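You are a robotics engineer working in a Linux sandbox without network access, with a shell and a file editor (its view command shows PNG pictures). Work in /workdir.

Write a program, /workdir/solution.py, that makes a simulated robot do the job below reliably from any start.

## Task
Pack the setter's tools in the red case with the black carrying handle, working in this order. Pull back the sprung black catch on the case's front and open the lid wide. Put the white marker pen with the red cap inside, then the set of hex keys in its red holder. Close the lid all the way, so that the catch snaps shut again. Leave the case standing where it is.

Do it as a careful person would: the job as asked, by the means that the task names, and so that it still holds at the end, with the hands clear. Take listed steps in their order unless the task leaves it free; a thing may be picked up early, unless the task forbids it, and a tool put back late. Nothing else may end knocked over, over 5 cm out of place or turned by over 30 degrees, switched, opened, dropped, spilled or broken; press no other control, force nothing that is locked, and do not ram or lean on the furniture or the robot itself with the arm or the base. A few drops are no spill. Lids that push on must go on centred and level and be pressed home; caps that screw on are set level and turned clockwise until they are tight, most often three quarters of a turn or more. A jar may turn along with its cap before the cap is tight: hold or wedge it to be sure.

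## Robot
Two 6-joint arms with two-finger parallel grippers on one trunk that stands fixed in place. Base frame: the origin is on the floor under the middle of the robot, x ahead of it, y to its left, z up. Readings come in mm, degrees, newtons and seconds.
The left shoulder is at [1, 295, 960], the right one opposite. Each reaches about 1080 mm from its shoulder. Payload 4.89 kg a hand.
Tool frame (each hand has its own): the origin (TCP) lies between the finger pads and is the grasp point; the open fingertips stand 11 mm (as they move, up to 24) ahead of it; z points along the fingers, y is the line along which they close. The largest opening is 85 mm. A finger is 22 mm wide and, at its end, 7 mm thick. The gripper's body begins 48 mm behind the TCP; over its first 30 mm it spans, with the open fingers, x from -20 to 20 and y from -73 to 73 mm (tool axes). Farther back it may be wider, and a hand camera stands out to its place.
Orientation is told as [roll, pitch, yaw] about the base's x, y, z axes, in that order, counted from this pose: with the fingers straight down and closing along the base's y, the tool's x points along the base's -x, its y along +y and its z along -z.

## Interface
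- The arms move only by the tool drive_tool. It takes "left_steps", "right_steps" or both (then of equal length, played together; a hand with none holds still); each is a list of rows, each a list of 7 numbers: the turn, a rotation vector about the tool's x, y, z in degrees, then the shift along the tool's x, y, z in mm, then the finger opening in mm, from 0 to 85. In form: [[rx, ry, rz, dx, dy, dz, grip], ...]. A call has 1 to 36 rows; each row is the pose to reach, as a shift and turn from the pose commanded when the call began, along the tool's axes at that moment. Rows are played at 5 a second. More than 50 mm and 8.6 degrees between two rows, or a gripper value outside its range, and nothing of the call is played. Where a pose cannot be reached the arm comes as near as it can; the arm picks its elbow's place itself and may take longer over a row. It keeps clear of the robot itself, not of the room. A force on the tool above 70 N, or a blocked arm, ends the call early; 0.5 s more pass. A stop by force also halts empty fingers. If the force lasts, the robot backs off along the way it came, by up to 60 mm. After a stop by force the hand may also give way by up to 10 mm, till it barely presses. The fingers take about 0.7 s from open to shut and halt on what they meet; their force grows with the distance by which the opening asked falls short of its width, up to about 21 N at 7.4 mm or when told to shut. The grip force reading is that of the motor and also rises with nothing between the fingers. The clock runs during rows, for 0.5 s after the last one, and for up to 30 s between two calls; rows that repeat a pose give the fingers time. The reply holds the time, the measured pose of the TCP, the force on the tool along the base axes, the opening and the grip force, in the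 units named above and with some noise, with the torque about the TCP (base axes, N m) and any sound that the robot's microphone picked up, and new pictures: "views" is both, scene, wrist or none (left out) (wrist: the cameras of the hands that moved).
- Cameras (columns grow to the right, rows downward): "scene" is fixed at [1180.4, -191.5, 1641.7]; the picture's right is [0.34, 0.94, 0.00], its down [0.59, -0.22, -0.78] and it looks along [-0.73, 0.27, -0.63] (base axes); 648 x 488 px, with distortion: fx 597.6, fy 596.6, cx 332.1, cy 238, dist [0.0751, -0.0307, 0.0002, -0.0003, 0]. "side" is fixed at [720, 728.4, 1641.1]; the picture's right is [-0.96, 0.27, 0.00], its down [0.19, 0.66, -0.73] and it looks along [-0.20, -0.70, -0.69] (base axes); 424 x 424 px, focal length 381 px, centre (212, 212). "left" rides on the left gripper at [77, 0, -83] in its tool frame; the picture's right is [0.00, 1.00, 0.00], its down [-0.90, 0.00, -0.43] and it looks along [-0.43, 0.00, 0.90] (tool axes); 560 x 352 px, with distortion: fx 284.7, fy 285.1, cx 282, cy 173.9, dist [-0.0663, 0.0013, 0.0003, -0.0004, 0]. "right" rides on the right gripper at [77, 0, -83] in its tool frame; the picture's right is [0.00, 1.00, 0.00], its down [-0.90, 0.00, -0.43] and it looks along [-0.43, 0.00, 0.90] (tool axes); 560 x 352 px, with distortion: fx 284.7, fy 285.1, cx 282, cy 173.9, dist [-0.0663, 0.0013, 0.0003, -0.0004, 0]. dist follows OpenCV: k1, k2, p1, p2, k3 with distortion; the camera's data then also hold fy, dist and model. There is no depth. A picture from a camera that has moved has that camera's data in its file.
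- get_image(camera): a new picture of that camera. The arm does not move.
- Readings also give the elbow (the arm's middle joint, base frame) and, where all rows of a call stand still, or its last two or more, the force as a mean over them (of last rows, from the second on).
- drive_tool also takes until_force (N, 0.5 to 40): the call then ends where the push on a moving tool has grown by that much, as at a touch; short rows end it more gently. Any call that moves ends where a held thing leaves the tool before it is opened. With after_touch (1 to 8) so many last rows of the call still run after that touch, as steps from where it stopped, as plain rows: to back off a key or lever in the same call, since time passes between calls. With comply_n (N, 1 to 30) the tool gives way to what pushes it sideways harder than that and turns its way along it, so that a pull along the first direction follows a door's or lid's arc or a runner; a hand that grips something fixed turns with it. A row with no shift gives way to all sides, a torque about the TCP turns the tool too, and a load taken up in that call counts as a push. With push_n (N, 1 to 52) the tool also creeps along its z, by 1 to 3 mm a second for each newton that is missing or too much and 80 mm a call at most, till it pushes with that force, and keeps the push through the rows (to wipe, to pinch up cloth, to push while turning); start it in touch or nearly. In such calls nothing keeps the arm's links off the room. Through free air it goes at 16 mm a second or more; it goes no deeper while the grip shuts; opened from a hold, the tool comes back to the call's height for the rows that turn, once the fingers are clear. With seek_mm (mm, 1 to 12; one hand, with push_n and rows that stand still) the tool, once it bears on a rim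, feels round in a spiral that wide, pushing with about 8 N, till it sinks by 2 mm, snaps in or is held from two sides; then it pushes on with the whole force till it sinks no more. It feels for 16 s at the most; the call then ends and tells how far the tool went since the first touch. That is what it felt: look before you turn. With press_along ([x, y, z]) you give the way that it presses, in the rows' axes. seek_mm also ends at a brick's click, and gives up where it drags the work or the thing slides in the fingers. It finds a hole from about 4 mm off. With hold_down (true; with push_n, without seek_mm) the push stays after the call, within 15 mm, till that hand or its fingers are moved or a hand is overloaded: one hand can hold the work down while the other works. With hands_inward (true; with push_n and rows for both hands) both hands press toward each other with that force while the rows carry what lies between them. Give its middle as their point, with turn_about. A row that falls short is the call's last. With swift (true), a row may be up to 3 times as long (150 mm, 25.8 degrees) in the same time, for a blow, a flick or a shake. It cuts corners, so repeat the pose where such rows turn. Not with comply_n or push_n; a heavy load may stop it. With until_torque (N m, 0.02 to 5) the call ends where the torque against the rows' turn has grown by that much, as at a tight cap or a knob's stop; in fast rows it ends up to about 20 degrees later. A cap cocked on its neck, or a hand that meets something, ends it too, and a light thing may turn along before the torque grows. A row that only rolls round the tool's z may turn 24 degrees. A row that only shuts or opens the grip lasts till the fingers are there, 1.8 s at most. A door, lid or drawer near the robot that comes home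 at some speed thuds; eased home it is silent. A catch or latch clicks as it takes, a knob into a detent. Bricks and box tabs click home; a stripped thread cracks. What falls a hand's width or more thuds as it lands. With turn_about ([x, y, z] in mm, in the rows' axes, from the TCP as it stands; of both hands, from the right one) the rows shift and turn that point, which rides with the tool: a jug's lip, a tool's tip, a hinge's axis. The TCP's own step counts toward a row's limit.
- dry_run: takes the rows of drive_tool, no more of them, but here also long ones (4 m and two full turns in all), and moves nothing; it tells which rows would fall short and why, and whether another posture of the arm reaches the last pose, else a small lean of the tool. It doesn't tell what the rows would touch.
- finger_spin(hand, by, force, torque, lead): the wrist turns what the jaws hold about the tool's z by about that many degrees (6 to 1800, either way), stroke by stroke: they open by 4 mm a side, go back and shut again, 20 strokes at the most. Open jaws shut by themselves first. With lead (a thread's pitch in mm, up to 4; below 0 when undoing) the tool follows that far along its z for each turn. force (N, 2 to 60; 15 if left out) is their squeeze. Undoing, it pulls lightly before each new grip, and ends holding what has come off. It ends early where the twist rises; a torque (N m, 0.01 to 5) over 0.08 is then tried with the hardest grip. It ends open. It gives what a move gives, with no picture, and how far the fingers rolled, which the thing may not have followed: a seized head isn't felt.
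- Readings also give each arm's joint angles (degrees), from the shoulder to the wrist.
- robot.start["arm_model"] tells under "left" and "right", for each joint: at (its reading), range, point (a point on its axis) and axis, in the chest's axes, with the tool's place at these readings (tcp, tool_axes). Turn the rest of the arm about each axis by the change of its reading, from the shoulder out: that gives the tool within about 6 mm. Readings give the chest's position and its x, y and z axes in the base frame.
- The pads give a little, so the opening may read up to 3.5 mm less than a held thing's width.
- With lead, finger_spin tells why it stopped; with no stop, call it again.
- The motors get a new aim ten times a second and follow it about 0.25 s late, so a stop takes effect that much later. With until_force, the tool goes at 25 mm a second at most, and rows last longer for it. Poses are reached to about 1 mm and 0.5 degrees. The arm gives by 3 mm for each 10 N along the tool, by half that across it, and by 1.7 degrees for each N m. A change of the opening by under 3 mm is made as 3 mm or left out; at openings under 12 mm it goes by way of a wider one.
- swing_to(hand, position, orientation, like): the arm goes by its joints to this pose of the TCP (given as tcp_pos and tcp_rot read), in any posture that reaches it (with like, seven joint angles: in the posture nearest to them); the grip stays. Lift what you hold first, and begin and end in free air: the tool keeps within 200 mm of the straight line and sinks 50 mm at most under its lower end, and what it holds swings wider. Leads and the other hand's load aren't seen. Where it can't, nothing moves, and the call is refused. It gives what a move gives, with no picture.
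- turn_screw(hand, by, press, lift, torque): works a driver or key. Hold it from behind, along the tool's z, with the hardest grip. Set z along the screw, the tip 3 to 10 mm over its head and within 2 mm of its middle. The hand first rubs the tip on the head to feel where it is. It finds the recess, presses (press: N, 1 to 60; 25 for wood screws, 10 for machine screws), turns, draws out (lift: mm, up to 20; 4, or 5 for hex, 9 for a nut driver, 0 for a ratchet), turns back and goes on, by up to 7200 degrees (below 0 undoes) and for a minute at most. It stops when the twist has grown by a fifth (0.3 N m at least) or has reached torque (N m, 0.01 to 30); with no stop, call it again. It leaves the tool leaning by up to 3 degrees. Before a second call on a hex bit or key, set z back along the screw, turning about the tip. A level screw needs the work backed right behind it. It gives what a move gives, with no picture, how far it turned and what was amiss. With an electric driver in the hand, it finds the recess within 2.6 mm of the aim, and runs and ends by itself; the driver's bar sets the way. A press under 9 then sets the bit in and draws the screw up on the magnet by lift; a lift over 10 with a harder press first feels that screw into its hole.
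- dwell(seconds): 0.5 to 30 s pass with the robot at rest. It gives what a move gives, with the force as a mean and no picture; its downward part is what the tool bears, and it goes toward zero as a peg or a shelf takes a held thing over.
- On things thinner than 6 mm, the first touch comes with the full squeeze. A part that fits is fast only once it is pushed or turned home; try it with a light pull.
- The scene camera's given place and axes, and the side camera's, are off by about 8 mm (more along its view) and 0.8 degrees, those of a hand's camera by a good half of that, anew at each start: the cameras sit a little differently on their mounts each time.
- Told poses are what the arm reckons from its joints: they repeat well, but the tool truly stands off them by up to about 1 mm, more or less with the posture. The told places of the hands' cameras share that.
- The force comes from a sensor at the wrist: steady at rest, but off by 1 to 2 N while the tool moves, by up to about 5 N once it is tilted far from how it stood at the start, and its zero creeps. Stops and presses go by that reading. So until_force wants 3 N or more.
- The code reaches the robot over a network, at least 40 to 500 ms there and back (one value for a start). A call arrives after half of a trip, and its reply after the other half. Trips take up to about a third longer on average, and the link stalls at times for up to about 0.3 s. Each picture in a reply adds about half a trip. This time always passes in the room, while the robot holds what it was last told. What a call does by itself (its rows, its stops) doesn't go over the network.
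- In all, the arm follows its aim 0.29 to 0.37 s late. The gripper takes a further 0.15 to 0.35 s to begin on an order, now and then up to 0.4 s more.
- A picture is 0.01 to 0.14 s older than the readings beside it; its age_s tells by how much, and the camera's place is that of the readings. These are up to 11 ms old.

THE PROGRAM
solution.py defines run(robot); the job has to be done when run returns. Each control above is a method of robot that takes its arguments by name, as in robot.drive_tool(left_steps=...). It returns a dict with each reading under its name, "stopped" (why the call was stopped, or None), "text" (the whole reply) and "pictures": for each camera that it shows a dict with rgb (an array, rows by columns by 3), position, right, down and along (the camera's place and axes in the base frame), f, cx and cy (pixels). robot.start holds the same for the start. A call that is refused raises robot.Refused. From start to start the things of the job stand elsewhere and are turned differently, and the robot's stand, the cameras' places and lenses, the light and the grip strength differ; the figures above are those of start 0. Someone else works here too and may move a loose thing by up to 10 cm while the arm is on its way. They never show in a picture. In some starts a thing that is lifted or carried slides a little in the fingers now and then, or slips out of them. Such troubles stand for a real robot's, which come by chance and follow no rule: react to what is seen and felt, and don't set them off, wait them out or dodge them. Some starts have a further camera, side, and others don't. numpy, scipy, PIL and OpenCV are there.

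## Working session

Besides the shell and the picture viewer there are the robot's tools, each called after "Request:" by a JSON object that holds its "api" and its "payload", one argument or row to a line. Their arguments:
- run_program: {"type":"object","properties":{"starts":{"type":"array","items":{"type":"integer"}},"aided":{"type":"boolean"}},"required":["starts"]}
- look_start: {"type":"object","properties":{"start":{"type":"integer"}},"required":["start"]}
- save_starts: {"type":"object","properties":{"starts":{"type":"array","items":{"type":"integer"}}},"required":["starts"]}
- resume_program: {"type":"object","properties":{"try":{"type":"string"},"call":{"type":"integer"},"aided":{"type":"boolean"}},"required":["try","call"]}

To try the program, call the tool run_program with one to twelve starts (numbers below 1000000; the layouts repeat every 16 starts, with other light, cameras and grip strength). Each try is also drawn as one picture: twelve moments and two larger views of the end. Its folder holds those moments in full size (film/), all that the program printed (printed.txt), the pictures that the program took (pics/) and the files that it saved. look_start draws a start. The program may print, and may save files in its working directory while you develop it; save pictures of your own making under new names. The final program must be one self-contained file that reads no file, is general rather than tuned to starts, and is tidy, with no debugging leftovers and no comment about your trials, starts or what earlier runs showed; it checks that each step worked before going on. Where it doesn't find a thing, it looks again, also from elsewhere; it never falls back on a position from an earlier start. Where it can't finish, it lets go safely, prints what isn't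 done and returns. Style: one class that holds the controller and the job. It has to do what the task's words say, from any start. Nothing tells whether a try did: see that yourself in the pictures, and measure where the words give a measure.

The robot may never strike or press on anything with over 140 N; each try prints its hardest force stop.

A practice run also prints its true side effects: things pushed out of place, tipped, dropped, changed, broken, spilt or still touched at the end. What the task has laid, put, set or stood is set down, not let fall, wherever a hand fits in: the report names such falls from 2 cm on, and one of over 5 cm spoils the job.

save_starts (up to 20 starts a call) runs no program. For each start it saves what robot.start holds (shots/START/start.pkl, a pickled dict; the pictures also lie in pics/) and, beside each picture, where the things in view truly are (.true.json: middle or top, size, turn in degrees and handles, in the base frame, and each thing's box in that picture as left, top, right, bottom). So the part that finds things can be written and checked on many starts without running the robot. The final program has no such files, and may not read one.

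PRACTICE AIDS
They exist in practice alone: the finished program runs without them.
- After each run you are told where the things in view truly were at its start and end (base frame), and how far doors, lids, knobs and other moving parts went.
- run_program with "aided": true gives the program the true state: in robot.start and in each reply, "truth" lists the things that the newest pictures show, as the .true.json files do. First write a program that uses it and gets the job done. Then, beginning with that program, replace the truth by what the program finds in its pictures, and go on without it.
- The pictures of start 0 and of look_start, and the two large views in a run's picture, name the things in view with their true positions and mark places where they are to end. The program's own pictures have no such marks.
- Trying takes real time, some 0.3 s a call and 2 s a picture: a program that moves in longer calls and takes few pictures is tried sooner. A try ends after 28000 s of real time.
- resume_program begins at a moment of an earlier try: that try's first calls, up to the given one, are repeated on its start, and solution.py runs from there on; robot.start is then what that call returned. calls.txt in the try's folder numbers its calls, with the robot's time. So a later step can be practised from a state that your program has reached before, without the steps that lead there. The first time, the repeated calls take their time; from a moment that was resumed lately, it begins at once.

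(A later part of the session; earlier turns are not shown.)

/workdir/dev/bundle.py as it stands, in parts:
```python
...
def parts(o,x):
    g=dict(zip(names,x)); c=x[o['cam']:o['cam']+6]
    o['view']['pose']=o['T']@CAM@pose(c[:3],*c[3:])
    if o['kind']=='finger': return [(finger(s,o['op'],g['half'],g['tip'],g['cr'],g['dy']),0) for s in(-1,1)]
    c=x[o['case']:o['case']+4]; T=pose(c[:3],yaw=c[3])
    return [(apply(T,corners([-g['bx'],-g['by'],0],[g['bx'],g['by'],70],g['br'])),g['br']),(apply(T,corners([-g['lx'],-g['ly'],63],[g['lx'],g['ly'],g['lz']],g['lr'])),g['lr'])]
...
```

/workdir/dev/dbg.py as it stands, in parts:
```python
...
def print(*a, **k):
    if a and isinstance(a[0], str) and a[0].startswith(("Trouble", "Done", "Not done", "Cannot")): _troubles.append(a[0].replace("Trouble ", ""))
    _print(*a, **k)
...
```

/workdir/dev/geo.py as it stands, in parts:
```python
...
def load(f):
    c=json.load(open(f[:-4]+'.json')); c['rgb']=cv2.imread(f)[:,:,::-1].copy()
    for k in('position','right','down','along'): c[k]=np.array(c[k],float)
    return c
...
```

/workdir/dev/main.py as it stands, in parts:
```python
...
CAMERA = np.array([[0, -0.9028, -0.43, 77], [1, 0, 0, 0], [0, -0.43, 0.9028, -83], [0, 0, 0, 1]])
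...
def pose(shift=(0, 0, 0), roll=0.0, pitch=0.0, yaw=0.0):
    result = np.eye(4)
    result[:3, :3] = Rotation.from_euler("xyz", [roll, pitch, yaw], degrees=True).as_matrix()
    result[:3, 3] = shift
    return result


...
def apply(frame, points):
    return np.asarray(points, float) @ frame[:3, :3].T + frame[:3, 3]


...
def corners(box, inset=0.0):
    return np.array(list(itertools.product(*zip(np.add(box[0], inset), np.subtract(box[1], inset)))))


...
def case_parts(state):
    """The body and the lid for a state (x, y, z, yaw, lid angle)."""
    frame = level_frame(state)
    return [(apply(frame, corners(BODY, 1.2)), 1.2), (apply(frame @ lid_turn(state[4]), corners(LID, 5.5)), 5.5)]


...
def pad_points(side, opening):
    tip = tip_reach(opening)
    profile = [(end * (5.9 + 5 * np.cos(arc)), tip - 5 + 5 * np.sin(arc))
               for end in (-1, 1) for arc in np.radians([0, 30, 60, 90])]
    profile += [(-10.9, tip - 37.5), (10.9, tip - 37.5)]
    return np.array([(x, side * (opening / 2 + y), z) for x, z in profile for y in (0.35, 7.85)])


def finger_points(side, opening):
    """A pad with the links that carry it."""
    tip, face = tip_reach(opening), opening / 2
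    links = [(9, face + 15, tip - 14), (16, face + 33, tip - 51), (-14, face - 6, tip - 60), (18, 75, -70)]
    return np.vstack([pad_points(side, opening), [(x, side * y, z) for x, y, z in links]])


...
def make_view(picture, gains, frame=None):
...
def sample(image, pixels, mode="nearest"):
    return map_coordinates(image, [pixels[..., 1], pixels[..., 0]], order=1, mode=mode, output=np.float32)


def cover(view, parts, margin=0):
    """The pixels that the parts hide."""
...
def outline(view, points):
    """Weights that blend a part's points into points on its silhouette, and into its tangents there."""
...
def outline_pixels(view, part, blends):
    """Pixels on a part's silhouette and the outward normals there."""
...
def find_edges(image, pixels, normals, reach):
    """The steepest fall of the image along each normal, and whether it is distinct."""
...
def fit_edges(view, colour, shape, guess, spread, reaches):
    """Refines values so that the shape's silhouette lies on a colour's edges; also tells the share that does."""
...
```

Request:
{"api": "run_program", "payload": {
  "starts": [1,7,12,3],
  "aided": true
}}

```text
start 1: the program ran to its end; ended at 290 s after 115 calls; force stops 0; side effects: none; picture: runs/011_start1/film.png
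truly, at the start (base frame, mm): tip case lid middle [694.0, 53.0, 1026.0], turned to -0.0 degrees (shut 0.0, open 100.0); marker pen middle [695.0, 254.0, 829.0], turned 26.0 degrees; welding tip case middle [696.0, 53.0, 983.0], turned -98.0 degrees; hex key set middle [662.0, -542.0, 834.0], turned 63.0 degrees; tip case catch middle [617.0, 64.0, 1003.0], turned to -0.0 degrees (shut 0.0, open 40.0)
truly, at the end (base frame, mm): tip case lid middle [793.0, 41.0, 1084.0], turned to 100.0 degrees (shut 0.0, open 100.0); marker pen middle [692.0, 88.0, 963.0], turned -58.0 degrees; welding tip case middle [695.0, 55.0, 983.0], turned -98.0 degrees; hex key set middle [678.0, 5.0, 968.0], turned -58.0 degrees; tip case catch middle [785.0, 42.0, 1165.0], turned to -0.0 degrees (shut 0.0, open 40.0); taped carton middle [700.0, 0.0, 885.0], turned -90.0 degrees; round table index button middle [831.0, 241.0, 865.0], slid to -0.0 (shut 0.0, open 4.0); stud middle [899.0, 111.0, 841.0], turned 88.0 degrees; stud middle [911.0, 125.0, 840.0], turned -87.0 degrees; stud middle [888.0, 120.0, 831.0], turned 175.0 degrees; steel cup middle [910.0, 120.0, 845.0], turned -90.0 degrees; gauge plunger middle [1103.0, -65.0, 1027.0], slid to 0.0 (shut 0.0, open 70.0); stud middle [903.0, 120.0, 831.0], turned -5.0 degrees; stud middle [917.0, 119.0, 831.0], turned 175.0 degrees; stud middle [932.0, 120.0, 831.0], turned -5.0 degrees; round table power switch middle [831.0, 302.0, 872.0], turned to 0.0 degrees (shut 0.0, open 90.0)
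truly, parts that move: tip case lid turns from 0 (shut) to 100 (open) degrees: -0 at the start, -0 to 100 on the way, 100 at the end; tip case catch turns from 0 (shut) to 40 (open) degrees: -0 at the start, -0 to -0 on the way, -0 at the end; round table power switch turns from 0 (shut) to 90 (open) degrees: 0 at the start, 0 to 0 on the way, 0 at the end; round table index button slides from 0 (shut) to 4 (open) mm: -0 at the start, -0 to -0 on the way, -0 at the end; gauge plunger slides from 0 (shut) to 70 (open) mm: 0 at the start, 0 to 0 on the way, 0 at the end; reset button slides from 0 (shut) to 4 (open) mm: -0 at the start, -0 to -0 on the way, -0 at the end; jog button slides from 0 (shut) to 4 (open) mm: -0 at the start, -0 to -0 on the way, -0 at the end; first press button slides from 0 (shut) to 4 (open) mm: -0 at the start, -0 to -0 on the way, -0 at the end
 846.9]), array([ 0., -0., 63.]), 58.0)
[189s c73] feel left 3.6 touch [0.6, 0.4, 1.2]
[192s c75] open right 0 -> 36.0 44.3
[194s c76] seat L20 [ 0.3  0.  14.2] -> [ 0.2  0.  12.2] tilt -2.0 True true [-1.  -0.6 12.8]
[194s c76] place [ -7.6 -48.5  29.2] [  0.   2. -50.] room 9.6
[207s c79] seat L21 [ 0.2  0.  12.2] -> [ 2.4  0.  12.2] tilt -2.0 True true [-0.7 -0.3 12.5]
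[207s c79] case L21 True [693.2  52.5 949.2  -8.  100. ] 0.64 lid true 100.0
[212s c80] feel left 11.5 touch [0.7, 0.1, -1.2]
[214s c81] open right 45.0 -> 45.2 0.1
[222s c84] case L22 True [692.3  54.5 949.2  -8.2 103.5] 0.67 lid true 100.0
[226s c86] find L23 hex key set ('case', array([676.8,   3.5, 966.2]), -58.5, 1.0, 10.28) true ([678.0, 5.0, 968.0], -58.0)
[235s c89] case L24 True [690.9  52.6 949.2  -7.9 103.7] 0.73 lid true 100.0
[239s c91] case L25 False [690.9  52.6 949.2  -7.9 100. ] 0.46 lid true 100.0
Trouble closing the lid: the case is not where it was.
[245s c94] case L26 True [691.1  52.9 949.2  -8.2 103.6] 0.69 lid true 100.0
[249s c96] case L27 False [691.1  52.9 949.2  -8.2 100. ] 0.5 lid true 100.0
Trouble closing the lid: the case is not where it was.
[255s c99] case L28 True [691.4  52.9 949.2  -8.1 103.4] 0.67 lid true 100.0
[260s c101] case L29 False [691.4  52.9 949.2  -8.1 100. ] 0.5 lid true 100.0
Trouble closing the lid: the case is not where it was.
[266s c104] case L30 True [690.9  52.7 949.2  -8.  103.8] 0.69 lid true 100.0
[270s c106] case L31 False [690.9  52.7 949.2  -8.  100. ] 0.49 lid true 100.0
Trouble closing the lid: the case is not where it was.
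[276s c109] case L32 True [690.9  52.7 949.2  -8.  103.8] 0.67 lid true 100.0
[280s c111] case L33 False [690.9  52.7 949.2  -8.  100. ] 0.49 lid true 100.0
Trouble closing the lid: the case is not where it was.
[286s c114] case L34 True [691.1  53.3 949.2  -8.1 103.7] 0.67 lid true 100.0
[290s c116] case L35 False [691.1  53.3 949.2  -8.1 100. ] 0.5 lid true 100.0
Trouble closing the lid: the case is not where it was.
Not done: closing the lid, clearing the hands.
[290s c116] cpu 17 packed {'marker pen': array([-5.8, 34.5, 12. ]), 'hex key set': array([ -8.1, -52.7,  17. ])}
closing the lid: the case is not where it was.; closing the lid: the case is not where it was.; closing the lid: the case is not where it was.; closing the lid: the case is not where it was.; closing the lid: the case is not where it was.; closing the lid: the case is not where it was.; Not done: closing the lid, clearing the hands.

start 7: the program ran to its end; ended at 421 s after 172 calls; force stops 0; side effects: none; picture: runs/011_start7/film.png
truly, at the start (base frame, mm): tip case lid middle [535.0, 67.0, 1026.0], turned to -0.0 degrees (shut 0.0, open 100.0); marker pen middle [544.0, 235.0, 829.0], turned 30.0 degrees; welding tip case middle [537.0, 67.0, 983.0], turned -95.0 degrees; hex key set middle [524.0, -325.0, 834.0], turned 12.0 degrees; tip case catch middle [457.0, 74.0, 1003.0], turned to -0.0 degrees (shut 0.0, open 40.0)
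truly, at the end (base frame, mm): tip case lid middle [635.0, 60.0, 1084.0], turned to 100.0 degrees (shut 0.0, open 100.0); marker pen middle [534.0, 104.0, 963.0], turned -55.0 degrees; welding tip case middle [537.0, 68.0, 983.0], turned -95.0 degrees; hex key set middle [525.0, 24.0, 968.0], turned -45.0 degrees; tip case catch middle [626.0, 60.0, 1165.0], turned to -0.0 degrees (shut 0.0, open 40.0); taped carton middle [600.0, 0.0, 885.0], turned -90.0 degrees; round table index button middle [731.0, 241.0, 865.0], slid to -0.0 (shut 0.0, open 4.0); stud middle [799.0, 111.0, 841.0], turned 88.0 degrees; stud middle [788.0, 120.0, 831.0], turned 175.0 degrees; round table power switch middle [731.0, 302.0, 872.0], turned to 0.0 degrees (shut 0.0, open 90.0)
truly, parts that move: tip case lid turns from 0 (shut) to 100 (open) degrees: -0 at the start, -0 to 100 on the way, 100 at the end; tip case catch turns from 0 (shut) to 40 (open) degrees: -0 at the start, -0 to 0.3 on the way, -0 at the end; round table power switch turns from 0 (shut) to 90 (open) degrees: 0 at the start, 0 to 0 on the way, 0 at the end; round table index button slides from 0 (shut) to 4 (open) mm: -0 at the start, -0 to -0 on the way, -0 at the end; gauge plunger slides from 0 (shut) to 70 (open) mm: 0 at the start, 0 to 0 on the way, 0 at the end; scale power button slides from 0 (shut) to 4 (open) mm: -0 at the start, -0 to -0 on the way, -0 at the end; scale tare button slides from 0 (shut) to 4 (open) mm: -0 at the start, -0 to -0 on the way, -0 at the end; small round table turns from 0 (shut) to 360 (open) degrees: -0 at the start, -0 to -0 on the way, -0 at the end
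 [ 0.1  0.  11.7] tilt -1.1 True true [-2.   0.4 12.5]
[336s c137] place [ -7.8 -44.2  28.8] [  0.   1. -40.] room 10.2
[346s c140] seat L36 [ 0.1  0.  11.7] -> [ 1.6  0.  11.7] tilt -1.1 True true [-1.2 -0.3 12.4]
[346s c140] case L36 True [535.2  68.5 951.1  -4.7 100. ] 0.63 lid true 100.0
[351s c141] feel left 8.8 touch [0.5, 0.0, -1.8]
[352s c142] open right 45.0 -> 45.1 0.0
[360s c145] case L37 True [535.6  68.4 951.1  -4.9 104.2] 0.79 lid true 100.0
[363s c147] find L38 hex key set ('case', array([523.1,  24.9, 968.1]), -45.5, 1.0, 10.28) true ([525.0, 24.0, 968.0], -45.0)
[372s c150] case L39 True [535.7  68.5 951.1  -5.1 102.8] 0.66 lid true 100.0
[376s c152] case L40 False [535.7  68.5 951.1  -5.1 100. ] 0.54 lid true 100.0
Trouble closing the lid: the case is not where it was.
[381s c155] case L41 True [536.2  68.6 951.1  -4.8 104.3] 0.73 lid true 100.0
[384s c157] case L42 False [536.2  68.6 951.1  -4.8 100. ] 0.51 lid true 100.0
Trouble closing the lid: the case is not where it was.
[390s c160] case L43 True [536.1  68.5 951.1  -4.9 103.5] 0.76 lid true 100.0
[394s c162] case L44 False [536.1  68.5 951.1  -4.9 100. ] 0.55 lid true 100.0
Trouble closing the lid: the case is not where it was.
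[399s c165] case L45 True [536.3  68.7 951.1  -4.9 102.9] 0.76 lid true 100.0
[402s c167] case L46 False [536.3  68.7 951.1  -4.9 100. ] 0.53 lid true 100.0
Trouble closing the lid: the case is not where it was.
[408s c170] case L47 True [535.9  68.4 951.1  -5.  103.1] 0.71 lid true 100.0
[412s c172] case L48 False [535.9  68.4 951.1  -5.  100. ] 0.55 lid true 100.0
Trouble closing the lid: the case is not where it was.
[417s c175] case L49 True [536.4  68.6 951.1  -4.9 103.4] 0.72 lid true 100.0
[420s c177] case L50 False [536.4  68.6 951.1  -4.9 100. ] 0.53 lid true 100.0
Trouble closing the lid: the case is not where it was.
Not done: closing the lid, clearing the hands.
[420s c177] cpu 28 packed {'marker pen': array([-5.1, 37.2, 12. ]), 'hex key set': array([ -8.7, -44.4,  17. ])}
packing the marker pen: the fingers met something above the marker pen.; packing the hex key set: the hex key set does not go down into the case.; closing the lid: the case is not where it was.; closing the lid: the case is not where it was.; closing the lid: the case is not where it was.; closing the lid: the case is not where it was.; closing the lid: the case is not where it was.; closing the lid: the case is not where it was.; Not done: closing the lid, clearing the hands.

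start 12: the program ran to its end; ended at 162 s after 75 calls; force stops 0; side effects: none; picture: runs/011_start12/film.png
truly, at the start (base frame, mm): tip case lid middle [756.0, 115.0, 1026.0], turned to -0.0 degrees (shut 0.0, open 100.0); marker pen middle [754.0, 296.0, 829.0], turned 5.0 degrees; welding tip case middle [758.0, 115.0, 983.0], turned -65.0 degrees; hex key set middle [701.0, -263.0, 834.0], turned -60.0 degrees; tip case catch middle [686.0, 82.0, 1003.0], turned to -0.0 degrees (shut 0.0, open 40.0)
truly, at the end (base frame, mm): tip case lid middle [759.0, 113.0, 1026.0], turned to -0.0 degrees (shut 0.0, open 100.0); marker pen middle [754.0, 296.0, 829.0], turned 5.0 degrees; welding tip case middle [760.0, 114.0, 983.0], turned -64.0 degrees; hex key set middle [701.0, -263.0, 834.0], turned -60.0 degrees; tip case catch middle [688.0, 79.0, 1003.0], turned to -0.0 degrees (shut 0.0, open 40.0); taped carton middle [750.0, 100.0, 885.0], turned -90.0 degrees; bare studded flange middle [885.0, -315.0, 837.0], turned -98.0 degrees
truly, parts that move: tip case lid turns from 0 (shut) to 100 (open) degrees: -0 at the start, -0 to -0 on the way, -0 at the end; tip case catch turns from 0 (shut) to 40 (open) degrees: -0 at the start, -0 to -0 on the way, -0 at the end; round table power switch turns from 0 (shut) to 90 (open) degrees: 0 at the start, 0 to 0 on the way, 0 at the end; round table index button slides from 0 (shut) to 4 (open) mm: -0 at the start, -0 to -0 on the way, -0 at the end
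.0
[47s c22] feel left 0.5 None [0.3, 4.9, 0.5]
[49s c23] open left 0 -> 0.0 24.4
Trouble opening the lid: the fingers shut to 0 mm, not on the catch.
[51s c24] open left 10.0 -> 10.0 0.0
[60s c28] case L6 True [754.2 109.1 951.2  24.8   2.9] 0.76 lid true -0.0
[64s c30] case L7 True [749.1 107.5 951.2  24.8   0. ] 0.84 lid true -0.0
[68s c32] feel left 0.3 None [0.4, 4.6, 0.5]
[70s c33] open left 0 -> 0.0 23.6
Trouble opening the lid: the fingers shut to 0 mm, not on the catch.
[72s c34] open left 10.0 -> 10.0 0.0
[81s c38] case L8 True [754.5 109.1 951.2  24.8   2.9] 0.79 lid true -0.0
[86s c40] case L9 True [749.2 107.4 951.2  24.6   0. ] 0.85 lid true -0.0
[90s c42] feel left 0.5 None [0.1, 4.6, 0.7]
[92s c43] open left 0 -> 0.0 25.1
Trouble opening the lid: the fingers shut to 0 mm, not on the catch.
[94s c44] open left 10.0 -> 10.0 0.1
[103s c48] case L10 True [754.8 109.1 951.2  24.8   2.8] 0.79 lid true -0.0
[108s c50] case L11 True [749.2 107.  951.2  25.    0. ] 0.83 lid true -0.0
[112s c52] feel left 0.6 None [0.1, 4.4, 0.5]
[114s c53] open left 0 -> 0.0 23.7
Trouble opening the lid: the fingers shut to 0 mm, not on the catch.
[116s c54] open left 10.0 -> 10.0 0.1
[125s c58] case L12 True [755.3 108.5 951.2  25.3   2.9] 0.77 lid true -0.0
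[129s c60] case L13 True [750.5 105.8 951.2  25.3   0. ] 0.83 lid true -0.0
[134s c62] feel left 0.2 None [-0.2, 4.7, 0.5]
[136s c63] open left 0 -> 0.0 22.9
Trouble opening the lid: the fingers shut to 0 mm, not on the catch.
[138s c64] open left 10.0 -> 10.0 0.0
[146s c68] case L14 True [755.1 108.4 951.2  25.2   2.7] 0.82 lid true -0.0
[151s c70] case L15 True [750.6 106.1 951.2  25.5   0. ] 0.84 lid true -0.0
[156s c72] feel left 0.5 None [0.1, 4.1, 0.1]
[158s c73] open left 0 -> 0.0 22.6
Trouble opening the lid: the fingers shut to 0 mm, not on the catch.
[160s c74] open left 10.0 -> 10.0 0.0
Not done: opening the lid, packing the marker pen, packing the hex key set, closing the lid, clearing the hands.
[162s c75] cpu 3 packed {}
opening the lid: the fingers shut to 0 mm, not on the catch.; opening the lid: the fingers shut to 0 mm, not on the catch.; opening the lid: the fingers shut to 0 mm, not on the catch.; opening the lid: the fingers shut to 0 mm, not on the catch.; opening the lid: the fingers shut to 0 mm, not on the catch.; opening the lid: the fingers shut to 0 mm, not on the catch.; Not done: opening the lid, packing the marker pen, packing the hex key set, closing the lid, clearing the hands.

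start 3: the program ran to its end; ended at 257 s after 115 calls; force stops 0; side effects: none; picture: runs/011_start3/film.png
truly, at the start (base frame, mm): tip case lid middle [644.0, -96.0, 1026.0], turned to -0.0 degrees (shut 0.0, open 100.0); marker pen middle [652.0, 298.0, 829.0], turned 86.0 degrees; welding tip case middle [646.0, -96.0, 983.0], turned -112.0 degrees; hex key set middle [475.0, -264.0, 834.0], turned -6.0 degrees; tip case catch middle [572.0, -67.0, 1003.0], turned to -0.0 degrees (shut 0.0, open 40.0); taped carton middle [650.0, -50.0, 885.0], turned -90.0 degrees
truly, at the end (base frame, mm): tip case lid middle [640.0, -93.0, 1026.0], turned to -0.0 degrees (shut 0.0, open 100.0); marker pen middle [657.0, -63.0, 963.0], turned -72.0 degrees; welding tip case middle [641.0, -93.0, 983.0], turned -111.0 degrees; hex key set middle [623.0, -136.0, 968.0], turned -62.0 degrees; tip case catch middle [567.0, -64.0, 1003.0], turned to -0.0 degrees (shut 0.0, open 40.0); round table power switch middle [781.0, 252.0, 872.0], turned to 0.0 degrees (shut 0.0, open 90.0); round table index button middle [781.0, 191.0, 865.0], slid to -0.0 (shut 0.0, open 4.0)
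truly, parts that move: tip case lid turns from 0 (shut) to 100 (open) degrees: -0 at the start, -0 to 100 on the way, -0 at the end; tip case catch turns from 0 (shut) to 40 (open) degrees: -0 at the start, -0 to -0 on the way, -0 at the end; round table power switch turns from 0 (shut) to 90 (open) degrees: 0 at the start, 0 to 0 on the way, 0 at the end; round table index button slides from 0 (shut) to 4 (open) mm: -0 at the start, -0 to -0 on the way, -0 at the end; gauge plunger slides from 0 (shut) to 70 (open) mm: 0 at the start, 0 to 0 on the way, 0 at the end; upper bench drawer slides from 0 (shut) to 360 (open) mm: 0 at the start, 0 to 0 on the way, 0 at the end; lower bench drawer slides from 0 (shut) to 360 (open) mm: 0 at the start, 0 to 0 on the way, 0 at the end; arbor press ram slides from 0 (shut) to 42 (open) mm: 0 at the start, 0 to 0 on the way, 0 at the end
.4  0.  13.9] tilt -0.8 True true [ 2.1 -1.5 16.2]
[151s c68] case L16 True [644.9 -94.6 951.2 -22.9 100. ] 0.66 lid true 100.0
[156s c69] feel left 7.4 touch [0.4, 1.1, 2.6]
[157s c70] open left 25.3 -> 25.3 0.1
[164s c73] case L17 True [645.1 -95.9 951.2 -21.8 103. ] 0.77 lid true 100.0
[168s c75] find L18 marker pen ('case', array([662.6, -64.9, 963.2]), -71.0, 1.0, 9.78) true ([661.0, -65.0, 963.0], -72.0)
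[174s c78] find L19 hex key set ('bench', array([ 475.7, -265.4,  835.2]), -6.2, 1.0, 8.26) true ([475.0, -264.0, 834.0], -6.0)
[174s c78] grasp ('right', array([ 472.7, -265.1,  849.6]), array([ -0. , -12. ,  -6.2]), 58.0)
[183s c81] find L20 hex key set ('bench', array([ 472.7, -264.6,  835.2]), -6.2, 1.0, 9.07) true ([475.0, -264.0, 834.0], -6.0)
[183s c81] grasp ('right', array([ 469.6, -264.2,  849.6]), array([ -0. , -12. ,  -6.2]), 58.0)
[188s c84] find L21 hex key set ('bench', array([ 471.6, -264.2,  835.2]), -6.2, 1.0, 9.31) true ([475.0, -264.0, 834.0], -6.0)
[188s c84] grasp ('right', array([ 468.6, -263.9,  849.6]), array([ -0. , -12. ,  -6.2]), 58.0)
[194s c86] feel left 2.5 touch [1.5, 0.5, 1.5]
[196s c88] open right 0 -> 35.8 34.0
[198s c89] seat L22 [ 0.6  0.  14.1] -> [ 1.2  0.  14.2] tilt 7.9 True true [-2.5  0.4 16. ]
[198s c89] place [ -4.6 -43.5  31.3] [  0.  -8. -40.] room 14.3
[207s c92] seat L23 [ 1.2  0.  14.2] -> [ 1.2  0.  14.2] tilt 7.9 True true [-2.8  0.  16.3]
[207s c92] case L23 True [645.8 -98.5 951.2 -23.3 100. ] 0.72 lid true 100.0
[211s c93] feel left 11.8 touch [1.0, 0.1, -1.8]
[213s c94] open right 44.8 -> 45.1 0.1
[219s c97] case L24 True [645.2 -96.4 951.2 -22.1 102.7] 0.79 lid true 100.0
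[223s c99] find L25 hex key set ('case', array([ 626.2, -138.9,  968.2]), -63.0, 1.0, 9.71) true ([626.0, -138.0, 968.0], -62.0)
[228s c102] case L26 True [645.3 -96.  951.2 -22.3 103.5] 0.78 lid true 100.0
[231s c104] case L27 True [648.7 -97.5 951.2 -22.2 100. ] 0.63 lid true 100.0
[235s c106] feel left 0.4 None [1.8, 0.7, 0.0]
[237s c107] open right 0 -> 28.2 33.9
[238s c108] open right 24.3 -> 28.2 14.7
[246s c109] ['heard: click']
[248s c110] open right 50.0 -> 49.9 0.0
[252s c113] case L28 True [641.4 -93.6 951.2 -21.8  -0.2] 0.9 lid true -0.0
Done: both tools are in the case and its catch is shut.
[257s c115] cpu 19 packed {'marker pen': array([ 4.7, 35.3, 12. ]), 'hex key set': array([ -1.6, -46.5,  17. ])}
packing the marker pen: no clear way for the left hand.; Done: both tools are in the case and its catch is shut.
```

```bash
cd /workdir; head -12 runs/011_start12/printed.txt; echo; head -30 runs/011_start1/printed.txt; echo; head -75 runs/011_start7/printed.txt | cut -c1-150; echo; head -32 runs/011_start3/printed.txt | cut -c1-150; python3 -c "
import pickle,numpy as np
np.set_printoptions(precision=2,suppress=True)
for k,v in pickle.load(open('dev/cams.pkl','rb')).items(): print(k,v)"
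```

```text
[8s c4] cal left [ 3.2 -4.3  4.6] [-0. -0. -0.] 0.33
[17s c8] cal right [2.4 0.6 2.6] [-0.  -0.  -0.1] 0.45
[27s c13] case L2 True [752.2 108.8 955.7  24.7  -0.1] 0.91 lid true -0.0
[32s c15] case L3 True [749.2 106.9 951.2  24.6   0. ] 0.84 lid true -0.0
[32s c15] carton [746.7  94.4 951.2   0. ]
[38s c18] case L4 True [754.2 109.3 951.2  24.6   3. ] 0.76 lid true -0.0
[42s c20] case L5 True [748.9 107.6 951.2  24.8   0. ] 0.84 lid true -0.0
[47s c22] feel left 0.5 None [0.3, 4.9, 0.5]
[49s c23] open left 0 -> 0.0 24.4
Trouble opening the lid: the fingers shut to 0 mm, not on the catch.
[51s c24] open left 10.0 -> 10.0 0.0
[60s c28] case L6 True [754.2 109.1 951.2  24.8   2.9] 0.76 lid true -0.0

[9s c4] cal left [ 0.3 -1.1  0.5] [-0.  0. -0.] 0.5
[19s c8] cal right [-0.8 -4.   3. ] [-0.   0.   0.1] 0.23
[29s c13] case L2 True [691.4  51.5 949.7  -8.   -0.3] 0.96 lid true -0.0
[34s c15] case L3 True [692.3  51.7 949.2  -7.7   0. ] 0.83 lid true -0.0
[34s c15] carton [699.8  -3.3 949.2   0. ]
[40s c18] case L4 True [691.6  50.9 949.2  -8.3   0. ] 0.96 lid true -0.0
[45s c20] case L5 True [692.7  51.5 949.2  -7.6   0. ] 0.83 lid true -0.0
[49s c22] feel left 0.4 None [0.5, -1.0, 1.8]
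[52s c23] open left 0 -> 28.0 45.1
[58s c25] case L6 True [693.1  51.7 949.2  -7.7  18.9] 0.68 lid true 17.6
[60s c26] open left 25.0 -> 28.0 14.9
[69s c28] open left 50.0 -> 50.4 0.0
[75s c31] case L7 True [691.   52.8 949.2  -8.  103.8] 0.64 lid true 100.0
[82s c34] find L8 marker pen ('bench', array([689.6, 253. , 828.2]), 25.8, 1.0, 8.26) true ([695.0, 254.0, 829.0], 26.0)
[82s c34] grasp ('left', array([691.4, 253.9, 845.7]), array([ 0. , -0. , 25.8]), 38.5)
[92s c37] find L9 marker pen ('bench', array([693.4, 252.4, 828.2]), 25.8, 1.0, 8.93) true ([695.0, 254.0, 829.0], 26.0)
[92s c37] grasp ('left', array([695.2, 253.2, 845.7]), array([ 0. , -0. , 25.8]), 38.5)
[98s c40] find L10 marker pen ('bench', array([694.2, 252.7, 828.2]), 25.8, 1.0, 8.87) true ([695.0, 254.0, 829.0], 26.0)
[98s c40] grasp ('left', array([696. , 253.6, 845.7]), array([ 0. , -0. , 25.8]), 38.5)
[104s c42] feel left 2.5 touch [-0.2, 0.8, 0.8]
[108s c44] open left 0 -> 16.8 44.7
[109s c45] seat L11 [ 2.   0.  16.9] -> [ 2.2  0.  12.8] tilt 1.7 True true [ 0.8 -0.8 16. ]
[109s c45] place [ 1.1 34.7 28.1] [  0.  -2. -50.] room 14.0
[120s c48] seat L12 [ 2.2  0.  12.8] -> [ 2.9  0.  11.8] tilt 1.7 True true [ 1.5 -0.2 16.2]
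[120s c48] case L12 False [691.   52.8 949.2  -8.  100. ] 0.45 lid true 100.0
[120s c48] case L12 False [691.   52.8 949.2  -8.  100. ] 0.45 lid true 100.0
[125s c50] case L13 True [691.   52.8 949.2  -8.1 103.1] 0.94 lid true 100.0
[134s c52] feel left 82.0 touch [1.1, 0.5, 0.3]
[136s c53] place [-2.4 34.1 28.1] [  0.  -2. -50.] room 14.0
[140s c55] seat L14 [ 2.9  0.  11.8] -> [ 2.9  0.  11.8] tilt 1.7 True true [ 1.9 -0.1 15.6]

[8s c4] cal left [-2.  -0.1 -2.4] [-0. -0.  0.] 0.27
[17s c8] cal right [ 0.2  0.9 -3.4] [-0.  -0.1 -0.2] 0.37
[25s c13] case L2 True [537.   67.3 950.2  -5.4   0.1] 0.94 lid true -0.0
[30s c15] case L3 True [536.5  67.5 951.1  -5.    0. ] 0.76 lid true -0.0
[30s c15] carton [601.5   2.5 951.1   0. ]
[35s c18] case L4 True [536.5  68.  951.1  -5.2  -0.8] 0.95 lid true -0.0
[40s c20] case L5 True [536.3  67.4 951.1  -4.7   0. ] 0.77 lid true -0.0
[44s c22] feel left 1.1 None [-0.9, -1.4, 3.2]
[46s c23] open left 0 -> 28.1 44.4
[52s c25] case L6 True [536.4  67.3 951.1  -4.6  19.3] 0.78 lid true 18.0
[53s c26] open left 25.1 -> 28.1 14.6
[62s c28] open left 50.0 -> 50.4 0.0
[67s c31] case L7 True [535.6  68.6 951.1  -4.8 104. ] 0.74 lid true 100.0
[73s c34] find L8 marker pen ('bench', array([542.5, 239.6, 830.1]), 30.2, 1.0, 7.47) true ([544.0, 235.0, 829.0], 30.0)
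[73s c34] grasp ('left', array([541. , 246.2, 852.5]), array([-16. ,  -0. ,  30.3]), 38.5)
[83s c37] find L9 marker pen ('bench', array([543. , 237.2, 830.1]), 30.2, 1.0, 8.64) true ([544.0, 235.0, 829.0], 30.0)
[83s c37] grasp ('left', array([541.5, 243.7, 852.5]), array([-16. ,  -0. ,  30.3]), 38.5)
[88s c40] find L10 marker pen ('bench', array([543.5, 236.7, 830.1]), 31.0, 1.0, 8.58) true ([544.0, 235.0, 829.0], 30.0)
[88s c40] grasp ('left', array([541.9, 243.3, 852.5]), array([-16.,  -0.,  31.]), 38.5)
[93s c42] feel left 17.7 touch [-0.1, -0.8, 1.4]
Trouble packing the marker pen: the fingers met something above the marker pen.
[95s c43] open left 47.9 -> 48.0 0.1
[104s c47] find L11 marker pen ('bench', array([562. , 302.8, 830.1]), 39.0, 1.0, 7.29) true ([565.0, 298.0, 829.0], 39.0)
[104s c47] grasp ('left', array([563.6, 304.1, 847.5]), array([ 0., -0., 39.]), 38.5)
[114s c50] find L12 marker pen ('bench', array([564.1, 298.6, 830.1]), 39.0, 1.0, 8.62) true ([565.0, 298.0, 829.0], 39.0)
[114s c50] grasp ('left', array([565.6, 299.8, 847.5]), array([ 0., -0., 39.]), 38.5)
[119s c53] find L13 marker pen ('bench', array([565.1, 298.3, 830.1]), 39.0, 1.0, 8.71) true ([565.0, 298.0, 829.0], 39.0)
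[119s c53] grasp ('left', array([566.7, 299.6, 847.5]), array([ 0., -0., 39.]), 38.5)
[125s c55] feel left 2.1 touch [-0.6, 0.3, 1.4]
[128s c57] open left 0 -> 16.3 43.3
[129s c58] seat L14 [ 1.5  0.  16.5] -> [ 1.5  0.  15.5] tilt 0.0 True true [ 2.6 -1.2 16.5]
[129s c58] place [-3.  37.2 27.9] [ 0.  0. 50.] room 14.0
[138s c61] seat L15 [ 1.5  0.  15.5] -> [ 1.5  0.  15.5] tilt 0.0 True true [ 2.  -1.1 17.1]
[138s c61] case L15 False [535.6  68.6 951.1  -4.8 100. ] 0.5 lid true 100.0
[138s c61] case L15 False [535.6  68.6 951.1  -4.8 100. ] 0.51 lid true 100.0
[143s c63] case L16 True [536.4  68.3 951.1  -4.6 104.8] 0.97 lid true 100.0
[151s c65] feel left 80.4 touch [-0.5, -0.2, 0.5]
[153s c66] place [-3.  34.8 27.9] [  0.  -0. -50.] room 14.0
[160s c68] seat L17 [ 1.5  0.  15.5] -> [ 1.5  0.  15. ] tilt 0.0 True true [ 2.4 -1.2 16.9]
[160s c68] case L17 True [536.1  68.9 951.1  -4.5 100. ] 0.67 lid true 100.0
[165s c69] feel left 9.6 touch [-0.2, 0.3, 0.3]
[166s c70] open left 25.3 -> 25.2 0.1
[174s c73] case L18 True [536.2  68.4 951.1  -4.7 103.6] 0.73 lid true 100.0
[177s c75] find L19 marker pen ('case', array([534.2, 105.9, 963.1]), -54.2, 1.0, 9.07) true ([534.0, 104.0, 963.0], -55.0)
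[184s c78] find L20 hex key set ('bench', array([ 521.7, -324.5,  835.1]), 12.0, 1.0, 7.11) true ([524.0, -325.0, 834.0], 12.0)
[184s c78] grasp ('right', array([ 521.7, -324.5,  848.7]), array([ 0.,  0., 12.]), 58.0)
[193s c81] find L21 hex key set ('bench', array([ 522.2, -325.5,  835.1]), 12.0, 1.0, 8.9) true ([524.0, -325.0, 834.0], 12.0)
[193s c81] grasp ('right', array([ 522.2, -325.5,  848.7]), array([ 0.,  0., 12.]), 58.0)
[198s c84] find L22 hex key set ('bench', array([ 522.2, -325.5,  835.1]), 12.0, 1.0, 9.17) true ([524.0, -325.0, 834.0], 12.0)
[198s c84] grasp ('right', array([ 522.2, -325.5,  848.7]), array([ 0.,  0., 12.]), 58.0)
[204s c86] feel left 1.2 None [0.8, -0.5, 2.6]
[207s c88] open right 0 -> 36.0 43.1
[208s c89] seat L23 [ 0.2  0.  11.8] -> [ 0.2  0.  11.8] tilt -2.2 True true [-2.  -0.1 12.2]
[208s c89] place [ -7.6 -44.5  29. ] [  0.   2. -50.] room 10.6
[219s c92] seat L24 [ 0.2  0.  11.8] -> [ 1.   0.  11.8] tilt -2.2 True true [-1.4  0.6 12.3]
[219s c92] case L24 False [536.2  68.4 951.1  -4.7 100. ] 0.52 lid true 100.0
[219s c92] case L24 False [536.2  68.4 951.1  -4.7 100. ] 0.53 lid true 100.0
[224s c94] case L25 True [535.2  68.3 951.1  -4.8 101.4] 0.97 lid true 100.0
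[232s c96] feel left 75.8 touch [0.2, 0.2, -0.5]
[234s c97] place [ -7.1 -45.1  29. ] [  0.   2. -50.] room 11.0
[237s c99] seat L26 [ 1.   0.  11.8] -> [ 1.   0.  11.8] tilt -2.2 True true [-1.8 -0.2 11.6]
[237s c99] case L26 False [535.2  68.3 951.1  -4.8 100. ] 0.51 lid true 100.0
[237s c99] case L26 False [535.2  68.3 951.1  -4.8 100. ] 0.51 lid true 100.0
[242s c101] case L27 True [534.8  68.7 951.1  -4.9 101.5] 0.98 lid true 100.0
[250s c103] feel left 76.4 touch [0.4, -0.3, -2.6]
[252s c104] place [ -7.1 -45.1  29. ] [  0.   2. -50.] room 11.0
[256s c106] seat L28 [ 1.   0.  11.8] -> [ 1.   0.  11.8] tilt -1.2 True true [-2.1 -0.4 12.1]
[256s c106] case L28 False [534.8  68.7 951.1  -4.9 100. ] 0.53 lid true 100.0
[256s c106] case L28 False [534.8  68.7 951.1  -4.9 100. ] 0.53 lid true 100.0
[261s c108] case L29 True [535.   68.3 951.1  -5.1 101. ] 0.98 lid true 100.0
[269s c110] feel left 74.9 touch [0.5, -0.2, -1.0]
[271s c111] place [ -7.2 -44.9  29. ] [ -0.   1. -50.] room 10.6
[274s c113] seat L30 [ 1.   0.  11.8] -> [ 1.   0.  11.8] tilt -1.2 True true [-2.2  0.2 11.7]
[274s c113] case L30 False [535.   68.3 951.1  -5.1 100. ] 0.53 lid true 100.0
[274s c113] case L30 False [535.   68.3 951.1  -5.1 100. ] 0.53 lid true 100.0

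[7s c4] cal left [-1.2 -4.   0.5] [ 0.  0. -0.] 0.21
[15s c8] cal right [ 1.1 -0.9  0.5] [-0. -0. -0.] 0.5
[24s c13] case L2 True [646.6 -97.  950.7 -21.7  -0.5] 0.91 lid true -0.0
[28s c15] case L3 True [646.6 -97.  951.2 -21.7   0. ] 0.83 lid true -0.0
[28s c15] carton [654.1 -49.5 951.2   0. ]
[33s c18] case L4 True [646.5 -96.7 951.2 -21.8  -0.8] 0.91 lid true -0.0
[36s c20] case L5 True [646.6 -96.9 951.2 -21.8   0. ] 0.9 lid true -0.0
[40s c22] feel left 0.5 None [2.0, 1.6, -0.7]
[42s c23] open right 0 -> 28.2 34.0
[48s c25] case L6 True [646.  -96.6 951.2 -21.8  18.9] 0.76 lid true 17.9
[50s c26] open right 24.3 -> 28.2 14.5
[58s c28] open right 50.0 -> 50.6 0.1
[63s c31] case L7 True [645.2 -96.2 951.2 -22.2 103.5] 0.76 lid true 100.0
[69s c34] find L8 marker pen ('bench', array([650.3, 298. , 830.2]), 86.2, 1.0, 7.02) true ([652.0, 298.0, 829.0], 86.0)
[69s c34] grasp ('left', array([650.4, 300. , 847.7]), array([ 0. , -0. , 86.2]), 38.5)
[79s c37] find L9 marker pen ('bench', array([650.9, 300. , 830.2]), 85.5, 1.0, 8.75) true ([652.0, 298.0, 829.0], 86.0)
[79s c37] grasp ('left', array([651.1, 302. , 847.7]), array([ 0. , -0. , 85.5]), 38.5)
[84s c40] find L10 marker pen ('bench', array([651.1, 299.5, 830.2]), 86.2, 1.0, 8.9) true ([652.0, 298.0, 829.0], 86.0)
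[84s c40] grasp ('left', array([651.2, 301.5, 847.7]), array([ 0. , -0. , 86.2]), 38.5)
[90s c42] feel left 0.5 None [-0.3, 1.0, 2.0]
[93s c44] open left 0 -> 16.3 33.5
[94s c45] seat L11 [ 2.3  0.  14.8] -> [ 2.2  0.  13.8] tilt -1.2 True true [ 3.6 -1.5 15.4]
[94s c45] place [ 1.6 37.9 28. ] [ 0.  1. 50.] room 14.0
Trouble packing the marker pen: no clear way for the left hand.
[104s c49] feel left 9.3 touch [0.5, -0.1, 2.5]
[106s c50] open left 26.3 -> 26.2 0.0
[116s c54] find L12 marker pen ('bench', array([650. , 297.5, 830.2]), 86.2, 1.0, 7.01) true ([652.0, 298.0, 829.0], 86.0)
[116s c54] grasp ('left', array([650.1, 299.5, 847.7]), array([ 0. , -0. , 86.2]), 38.5)
[126s c57] find L13 marker pen ('bench', array([650.6, 299.5, 830.2]), 86.2, 1.0, 8.74) true ([652.0, 298.0, 829.0], 86.0)
[126s c57] grasp ('left', array([650.8, 301.5, 847.7]), array([ 0. , -0. , 86.2]), 38.5)
[130s c60] find L14 marker pen ('bench', array([650.8, 299. , 830.2]), 86.2, 1.0, 9.02) true ([652.0, 298.0, 829.0], 86.0)
[130s c60] grasp ('left', array([650.9, 301. , 847.7]), array([ 0. , -0. , 86.2]), 38.5)
('runs/007_start0/log.pkl', 'left') [-3.76 -2.94 -2.2  -0.28 -0.4   0.  ]
('runs/007_start0/log.pkl', 'right') [-0.21 -1.53 -7.02 -0.12 -0.13  0.03]
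('runs/007_start13/log.pkl', 'left') [-0.08 -5.8  -0.54 -0.18  0.09 -0.28]
('runs/007_start13/log.pkl', 'right') [-6.12 -4.74 -9.97 -0.06  0.13  0.16]
('runs/007_start14/log.pkl', 'left') [-2.5   2.62  5.59 -0.42  0.31  0.15]
('runs/007_start14/log.pkl', 'right') [1.08 0.54 6.84 0.01 0.2  0.16]
('runs/007_start5/log.pkl', 'left') [ 3.24 -1.11 -1.84 -0.5  -0.07 -0.01]
('runs/007_start5/log.pkl', 'right') [-1.58  5.3  -2.78  0.1   0.27  0.27]
('runs/007_start7/log.pkl', 'left') [-1.51 -0.26 -2.23  0.01 -0.25  0.09]
('runs/007_start7/log.pkl', 'right') [ 0.45  0.53 -3.29 -0.16 -0.23 -0.27]
('runs/007_start8/log.pkl', 'left') [ 2.43  0.63 -2.76  0.21  0.12  0.21]
('runs/007_start8/log.pkl', 'right') [-1.64 -0.74  5.31 -0.06  0.05 -0.15]
```

```bash
cd /workdir; cat > dev/ov.py <<'EOF'
"""ov.py scale run:idx[:true] ... -> overlay of fitted case outline with edge misses"""
import sys,pickle; sys.path.insert(0,'dev')
from main import *
np.set_printoptions(precision=1,suppress=True,linewidth=150)
def load(run): return pickle.load(open(f'runs/{run}/log.pkl','rb'))
def mkview(e):
    v=make_view(e['pic'],e['gains'],e['tcp']@e['mount'])
    v["free"] = ~cover(v, [(apply(e['tcp'], finger_points(side, e['op'])), 0) for side in (-1, 1)], 4)
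    if e['held']: v["free"] &= ~cover(v, [(apply(e['tcp']@e['held']['seat'],corners(e['held']['box'])), 4)])
    return v
def true_case(e):
    T=e['truth']; return np.array([*T['tip case lid']['pivot'][:2],950,np.degrees(np.arctan2(*T['tip case lid']['axis'][1::-1]))-90,T['tip case lid']['now']])
def draw(e,v,parts,s=2):
    im=cv2.resize(np.ascontiguousarray(np.clip(e['pic']['rgb'][...,::-1]*1.4,0,255).astype(np.uint8)),None,fx=s,fy=s,interpolation=cv2.INTER_CUBIC)
    for k,part in enumerate(parts):
        b=outline(v,part[0]); px,n=outline_pixels(v,part,b)
        free=v['free']&~cover(v,parts[:k]+parts[k+1:],6)
        seen=sample(np.pad(free[5:-5, 5:-5], 5).view(np.uint8), px, "constant") > 0.9
        ed,ok=find_edges(v['red'],px,n,4)
        for p,q,o,z in zip(px,ed,ok,seen):
            if not z: continue
            cv2.circle(im,tuple(np.int32((p+.5)*s)),2,(0,255,0) if o and np.linalg.norm(p-q)<1.5 else (0,255,255) if o else (255,255,0),-1)
    return im
if __name__=='__main__':
    ims=[]
    for a in sys.argv[2:]:
        run,i=a.split(':')[:2]; e=load(run)[int(i)]; v=mkview(e); st=e['case'].copy()
        st[4]=round(e['truth']['tip case lid']['now'])
        st,ag=fit_edges(v,'red',case_parts,st,(10,10,.001,5,.001),(14,8,5,3,3)); print(a,st,ag)
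        ims.append(draw(e,v,case_parts(st),float(sys.argv[1])))
    while len(ims)%2: ims.append(ims[0]*0)
    cv2.imwrite('view/m.png',np.vstack([np.hstack(ims[k:k+2]) for k in range(0,len(ims),2)]))
EOF
python3 dev/ov.py 1.5 011_start1:24 011_start1:25 011_start1:12 011_start7:40
```

```text
011_start1:24 [690.9  52.6 949.2  -7.9 100. ] 0.697986577181208
011_start1:25 [695.   51.5 949.2  -7.7 100. ] 0.4624277456647399
011_start1:12 [693.1  55.  949.2  -9.  100. ] 0.44502617801047123
011_start7:40 [539.9  67.6 951.1  -4.7 100. ] 0.5393258426966292
```

View /workdir/view/m.png

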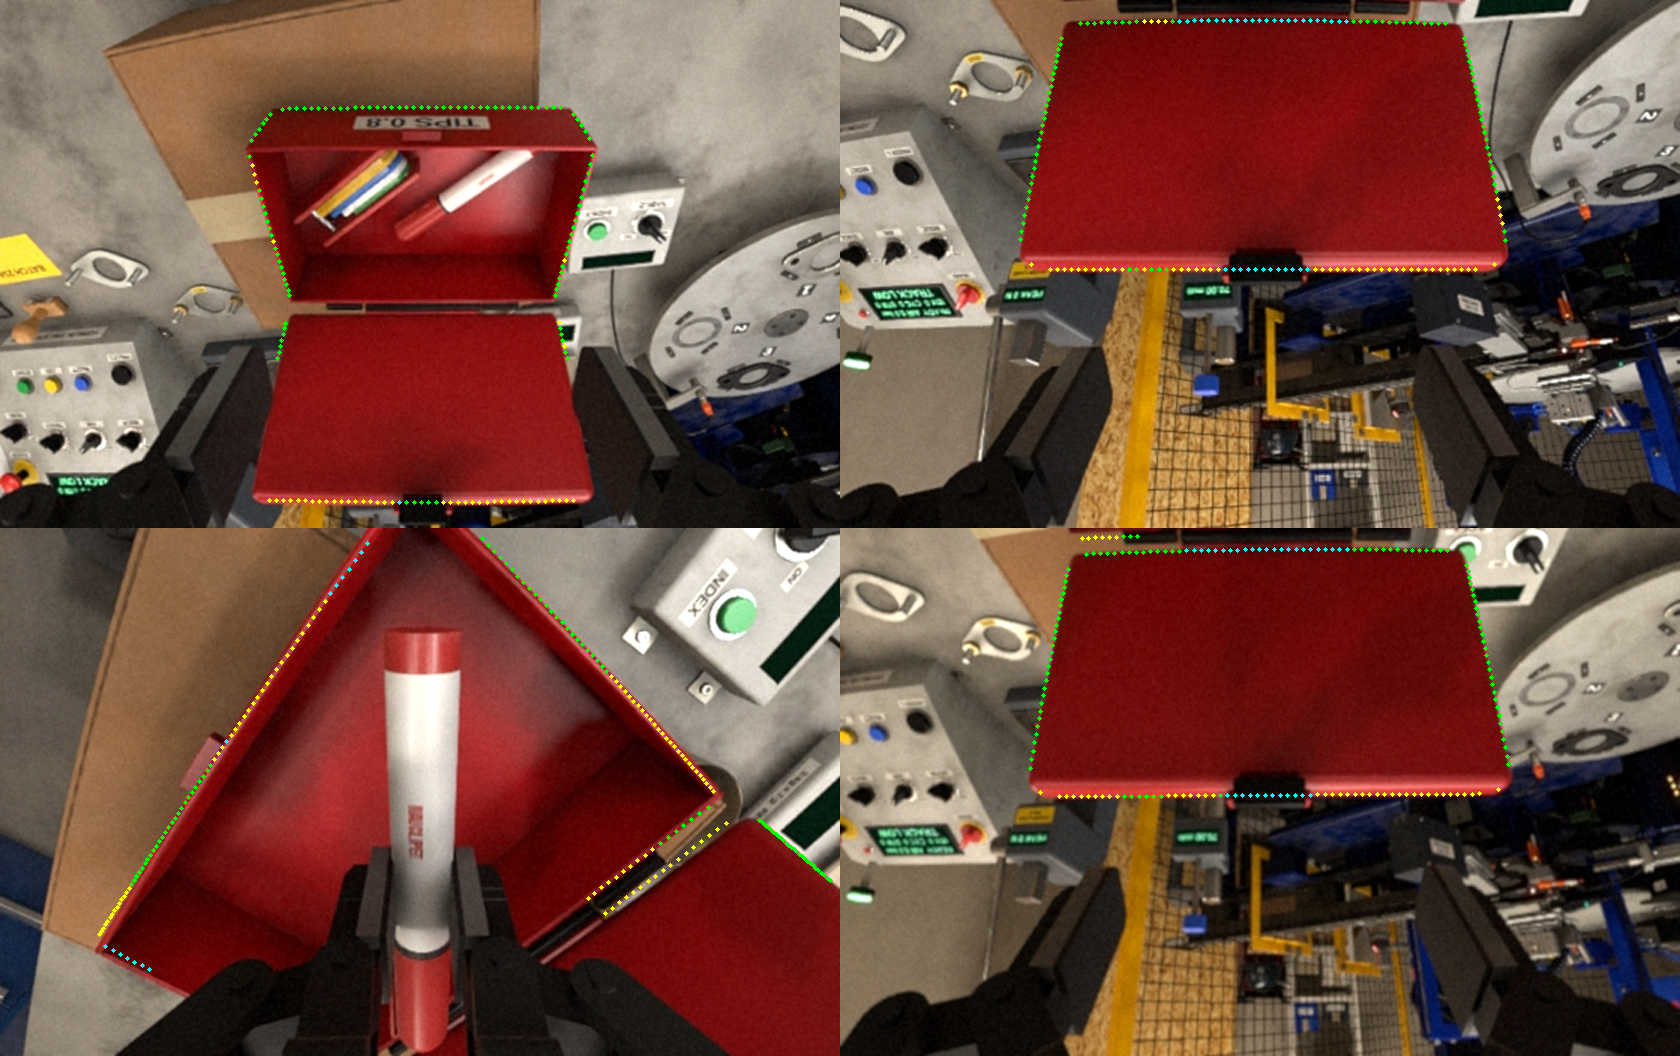

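```bash
cd /workdir; ls runs/011_start12/pics | head -20; cat > dev/t3.py <<'EOF'
import sys,pickle,glob; sys.path.insert(0,'dev')
from ov import *
from PIL import Image
run,hand=sys.argv[1:3]
L=load(run); e=[x for x in L if x['hand']==hand][0]
fs=sorted(glob.glob(f'runs/{run}/pics/*_{hand}.png'))
st=pickle.load(open(f"shots/{int(run.split('start')[1])}/start.pkl",'rb'))
pics=[st['pictures'][hand]['rgb']]+[np.array(Image.open(f).convert('RGB')) for f in fs if not f.split('/')[-1].startswith('000')][:2]
br=np.max(pics,0); view=make_view({**e['pic'],'rgb':br},e['gains'],np.eye(4))
pads=[pad_points(s,85.3) for s in(-1,1)]
def shape(error): return [(apply(np.linalg.inv(CAMERA @ pose(error[:3], *error[3:])), pad), 0) for pad in pads]
fits=[]
for seed in itertools.product((-4, 4), repeat=3):
    rough = fit_edges(view, "dark", shape, seed + (0, 0, 0), [9] * 3 + [0.01] * 3, (14, 8, 4))[0]
    fits.append(fit_edges(view, "dark", shape, rough, [3] * 3 + [0.15] * 3, (3, 2))); print(fits[-1])
err=max(fits,key=lambda f:f[1])[0]
s=3; im=cv2.resize(np.ascontiguousarray(np.clip(br[...,::-1]*2.,0,255).astype(np.uint8)),None,fx=s,fy=s,interpolation=cv2.INTER_CUBIC)
for part in shape(err):
    px,n=outline_pixels(view,part,outline(view,part[0]))
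    for p in px: cv2.circle(im,tuple(np.int32((p+.5)*s)),2,(0,255,0),-1)
cv2.imwrite('view/m.png',im[500:])
EOF
python3 dev/t3.py 011_start12 left; cp view/m.png view/m1.png; python3 dev/ov.py 1.5 011_start12:2 011_start12:3
```

```text
000_left.json
000_left.png
000_right.json
000_right.png
000_scene.json
000_scene.png
000_side.json
000_side.png
002_left.json
002_left.png
005_left.json
005_left.png
008_right.json
008_right.png
010_right.json
010_right.png
012_left.json
012_left.png
013_right.json
013_right.png
(array([-3.6, -2.8, -7. ,  0. ,  0.1,  0.1]), np.float64(0.16981132075471697))
(array([-3.1, -5.2,  0.1,  0. ,  0. ,  0. ]), np.float64(0.17))
(array([ 1. ,  0.8,  0.2,  0. , -0. , -0. ]), np.float64(0.24778761061946902))
(array([-1.1,  2.6,  2.5,  0. , -0. , -0. ]), np.float64(0.13559322033898305))
(array([ 6.1, -5.6, -1.3,  0. , -0. , -0. ]), np.float64(0.39))
(array([ 3.2, -4.5,  4.8, -0. , -0. , -0. ]), np.float64(0.49))
(array([ 5.5,  5.5, -4.2, -0. , -0. , -0. ]), np.float64(0.18867924528301888))
(array([ 5.5,  0.7,  5.9, -0. ,  0. ,  0. ]), np.float64(0.3217391304347826))
011_start12:2 [751.4 106.4 959.8  24.8  -0. ] 0.6
011_start12:3 [747.5 106.5 955.7  31.4  -0. ] 0.3141025641025641
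```

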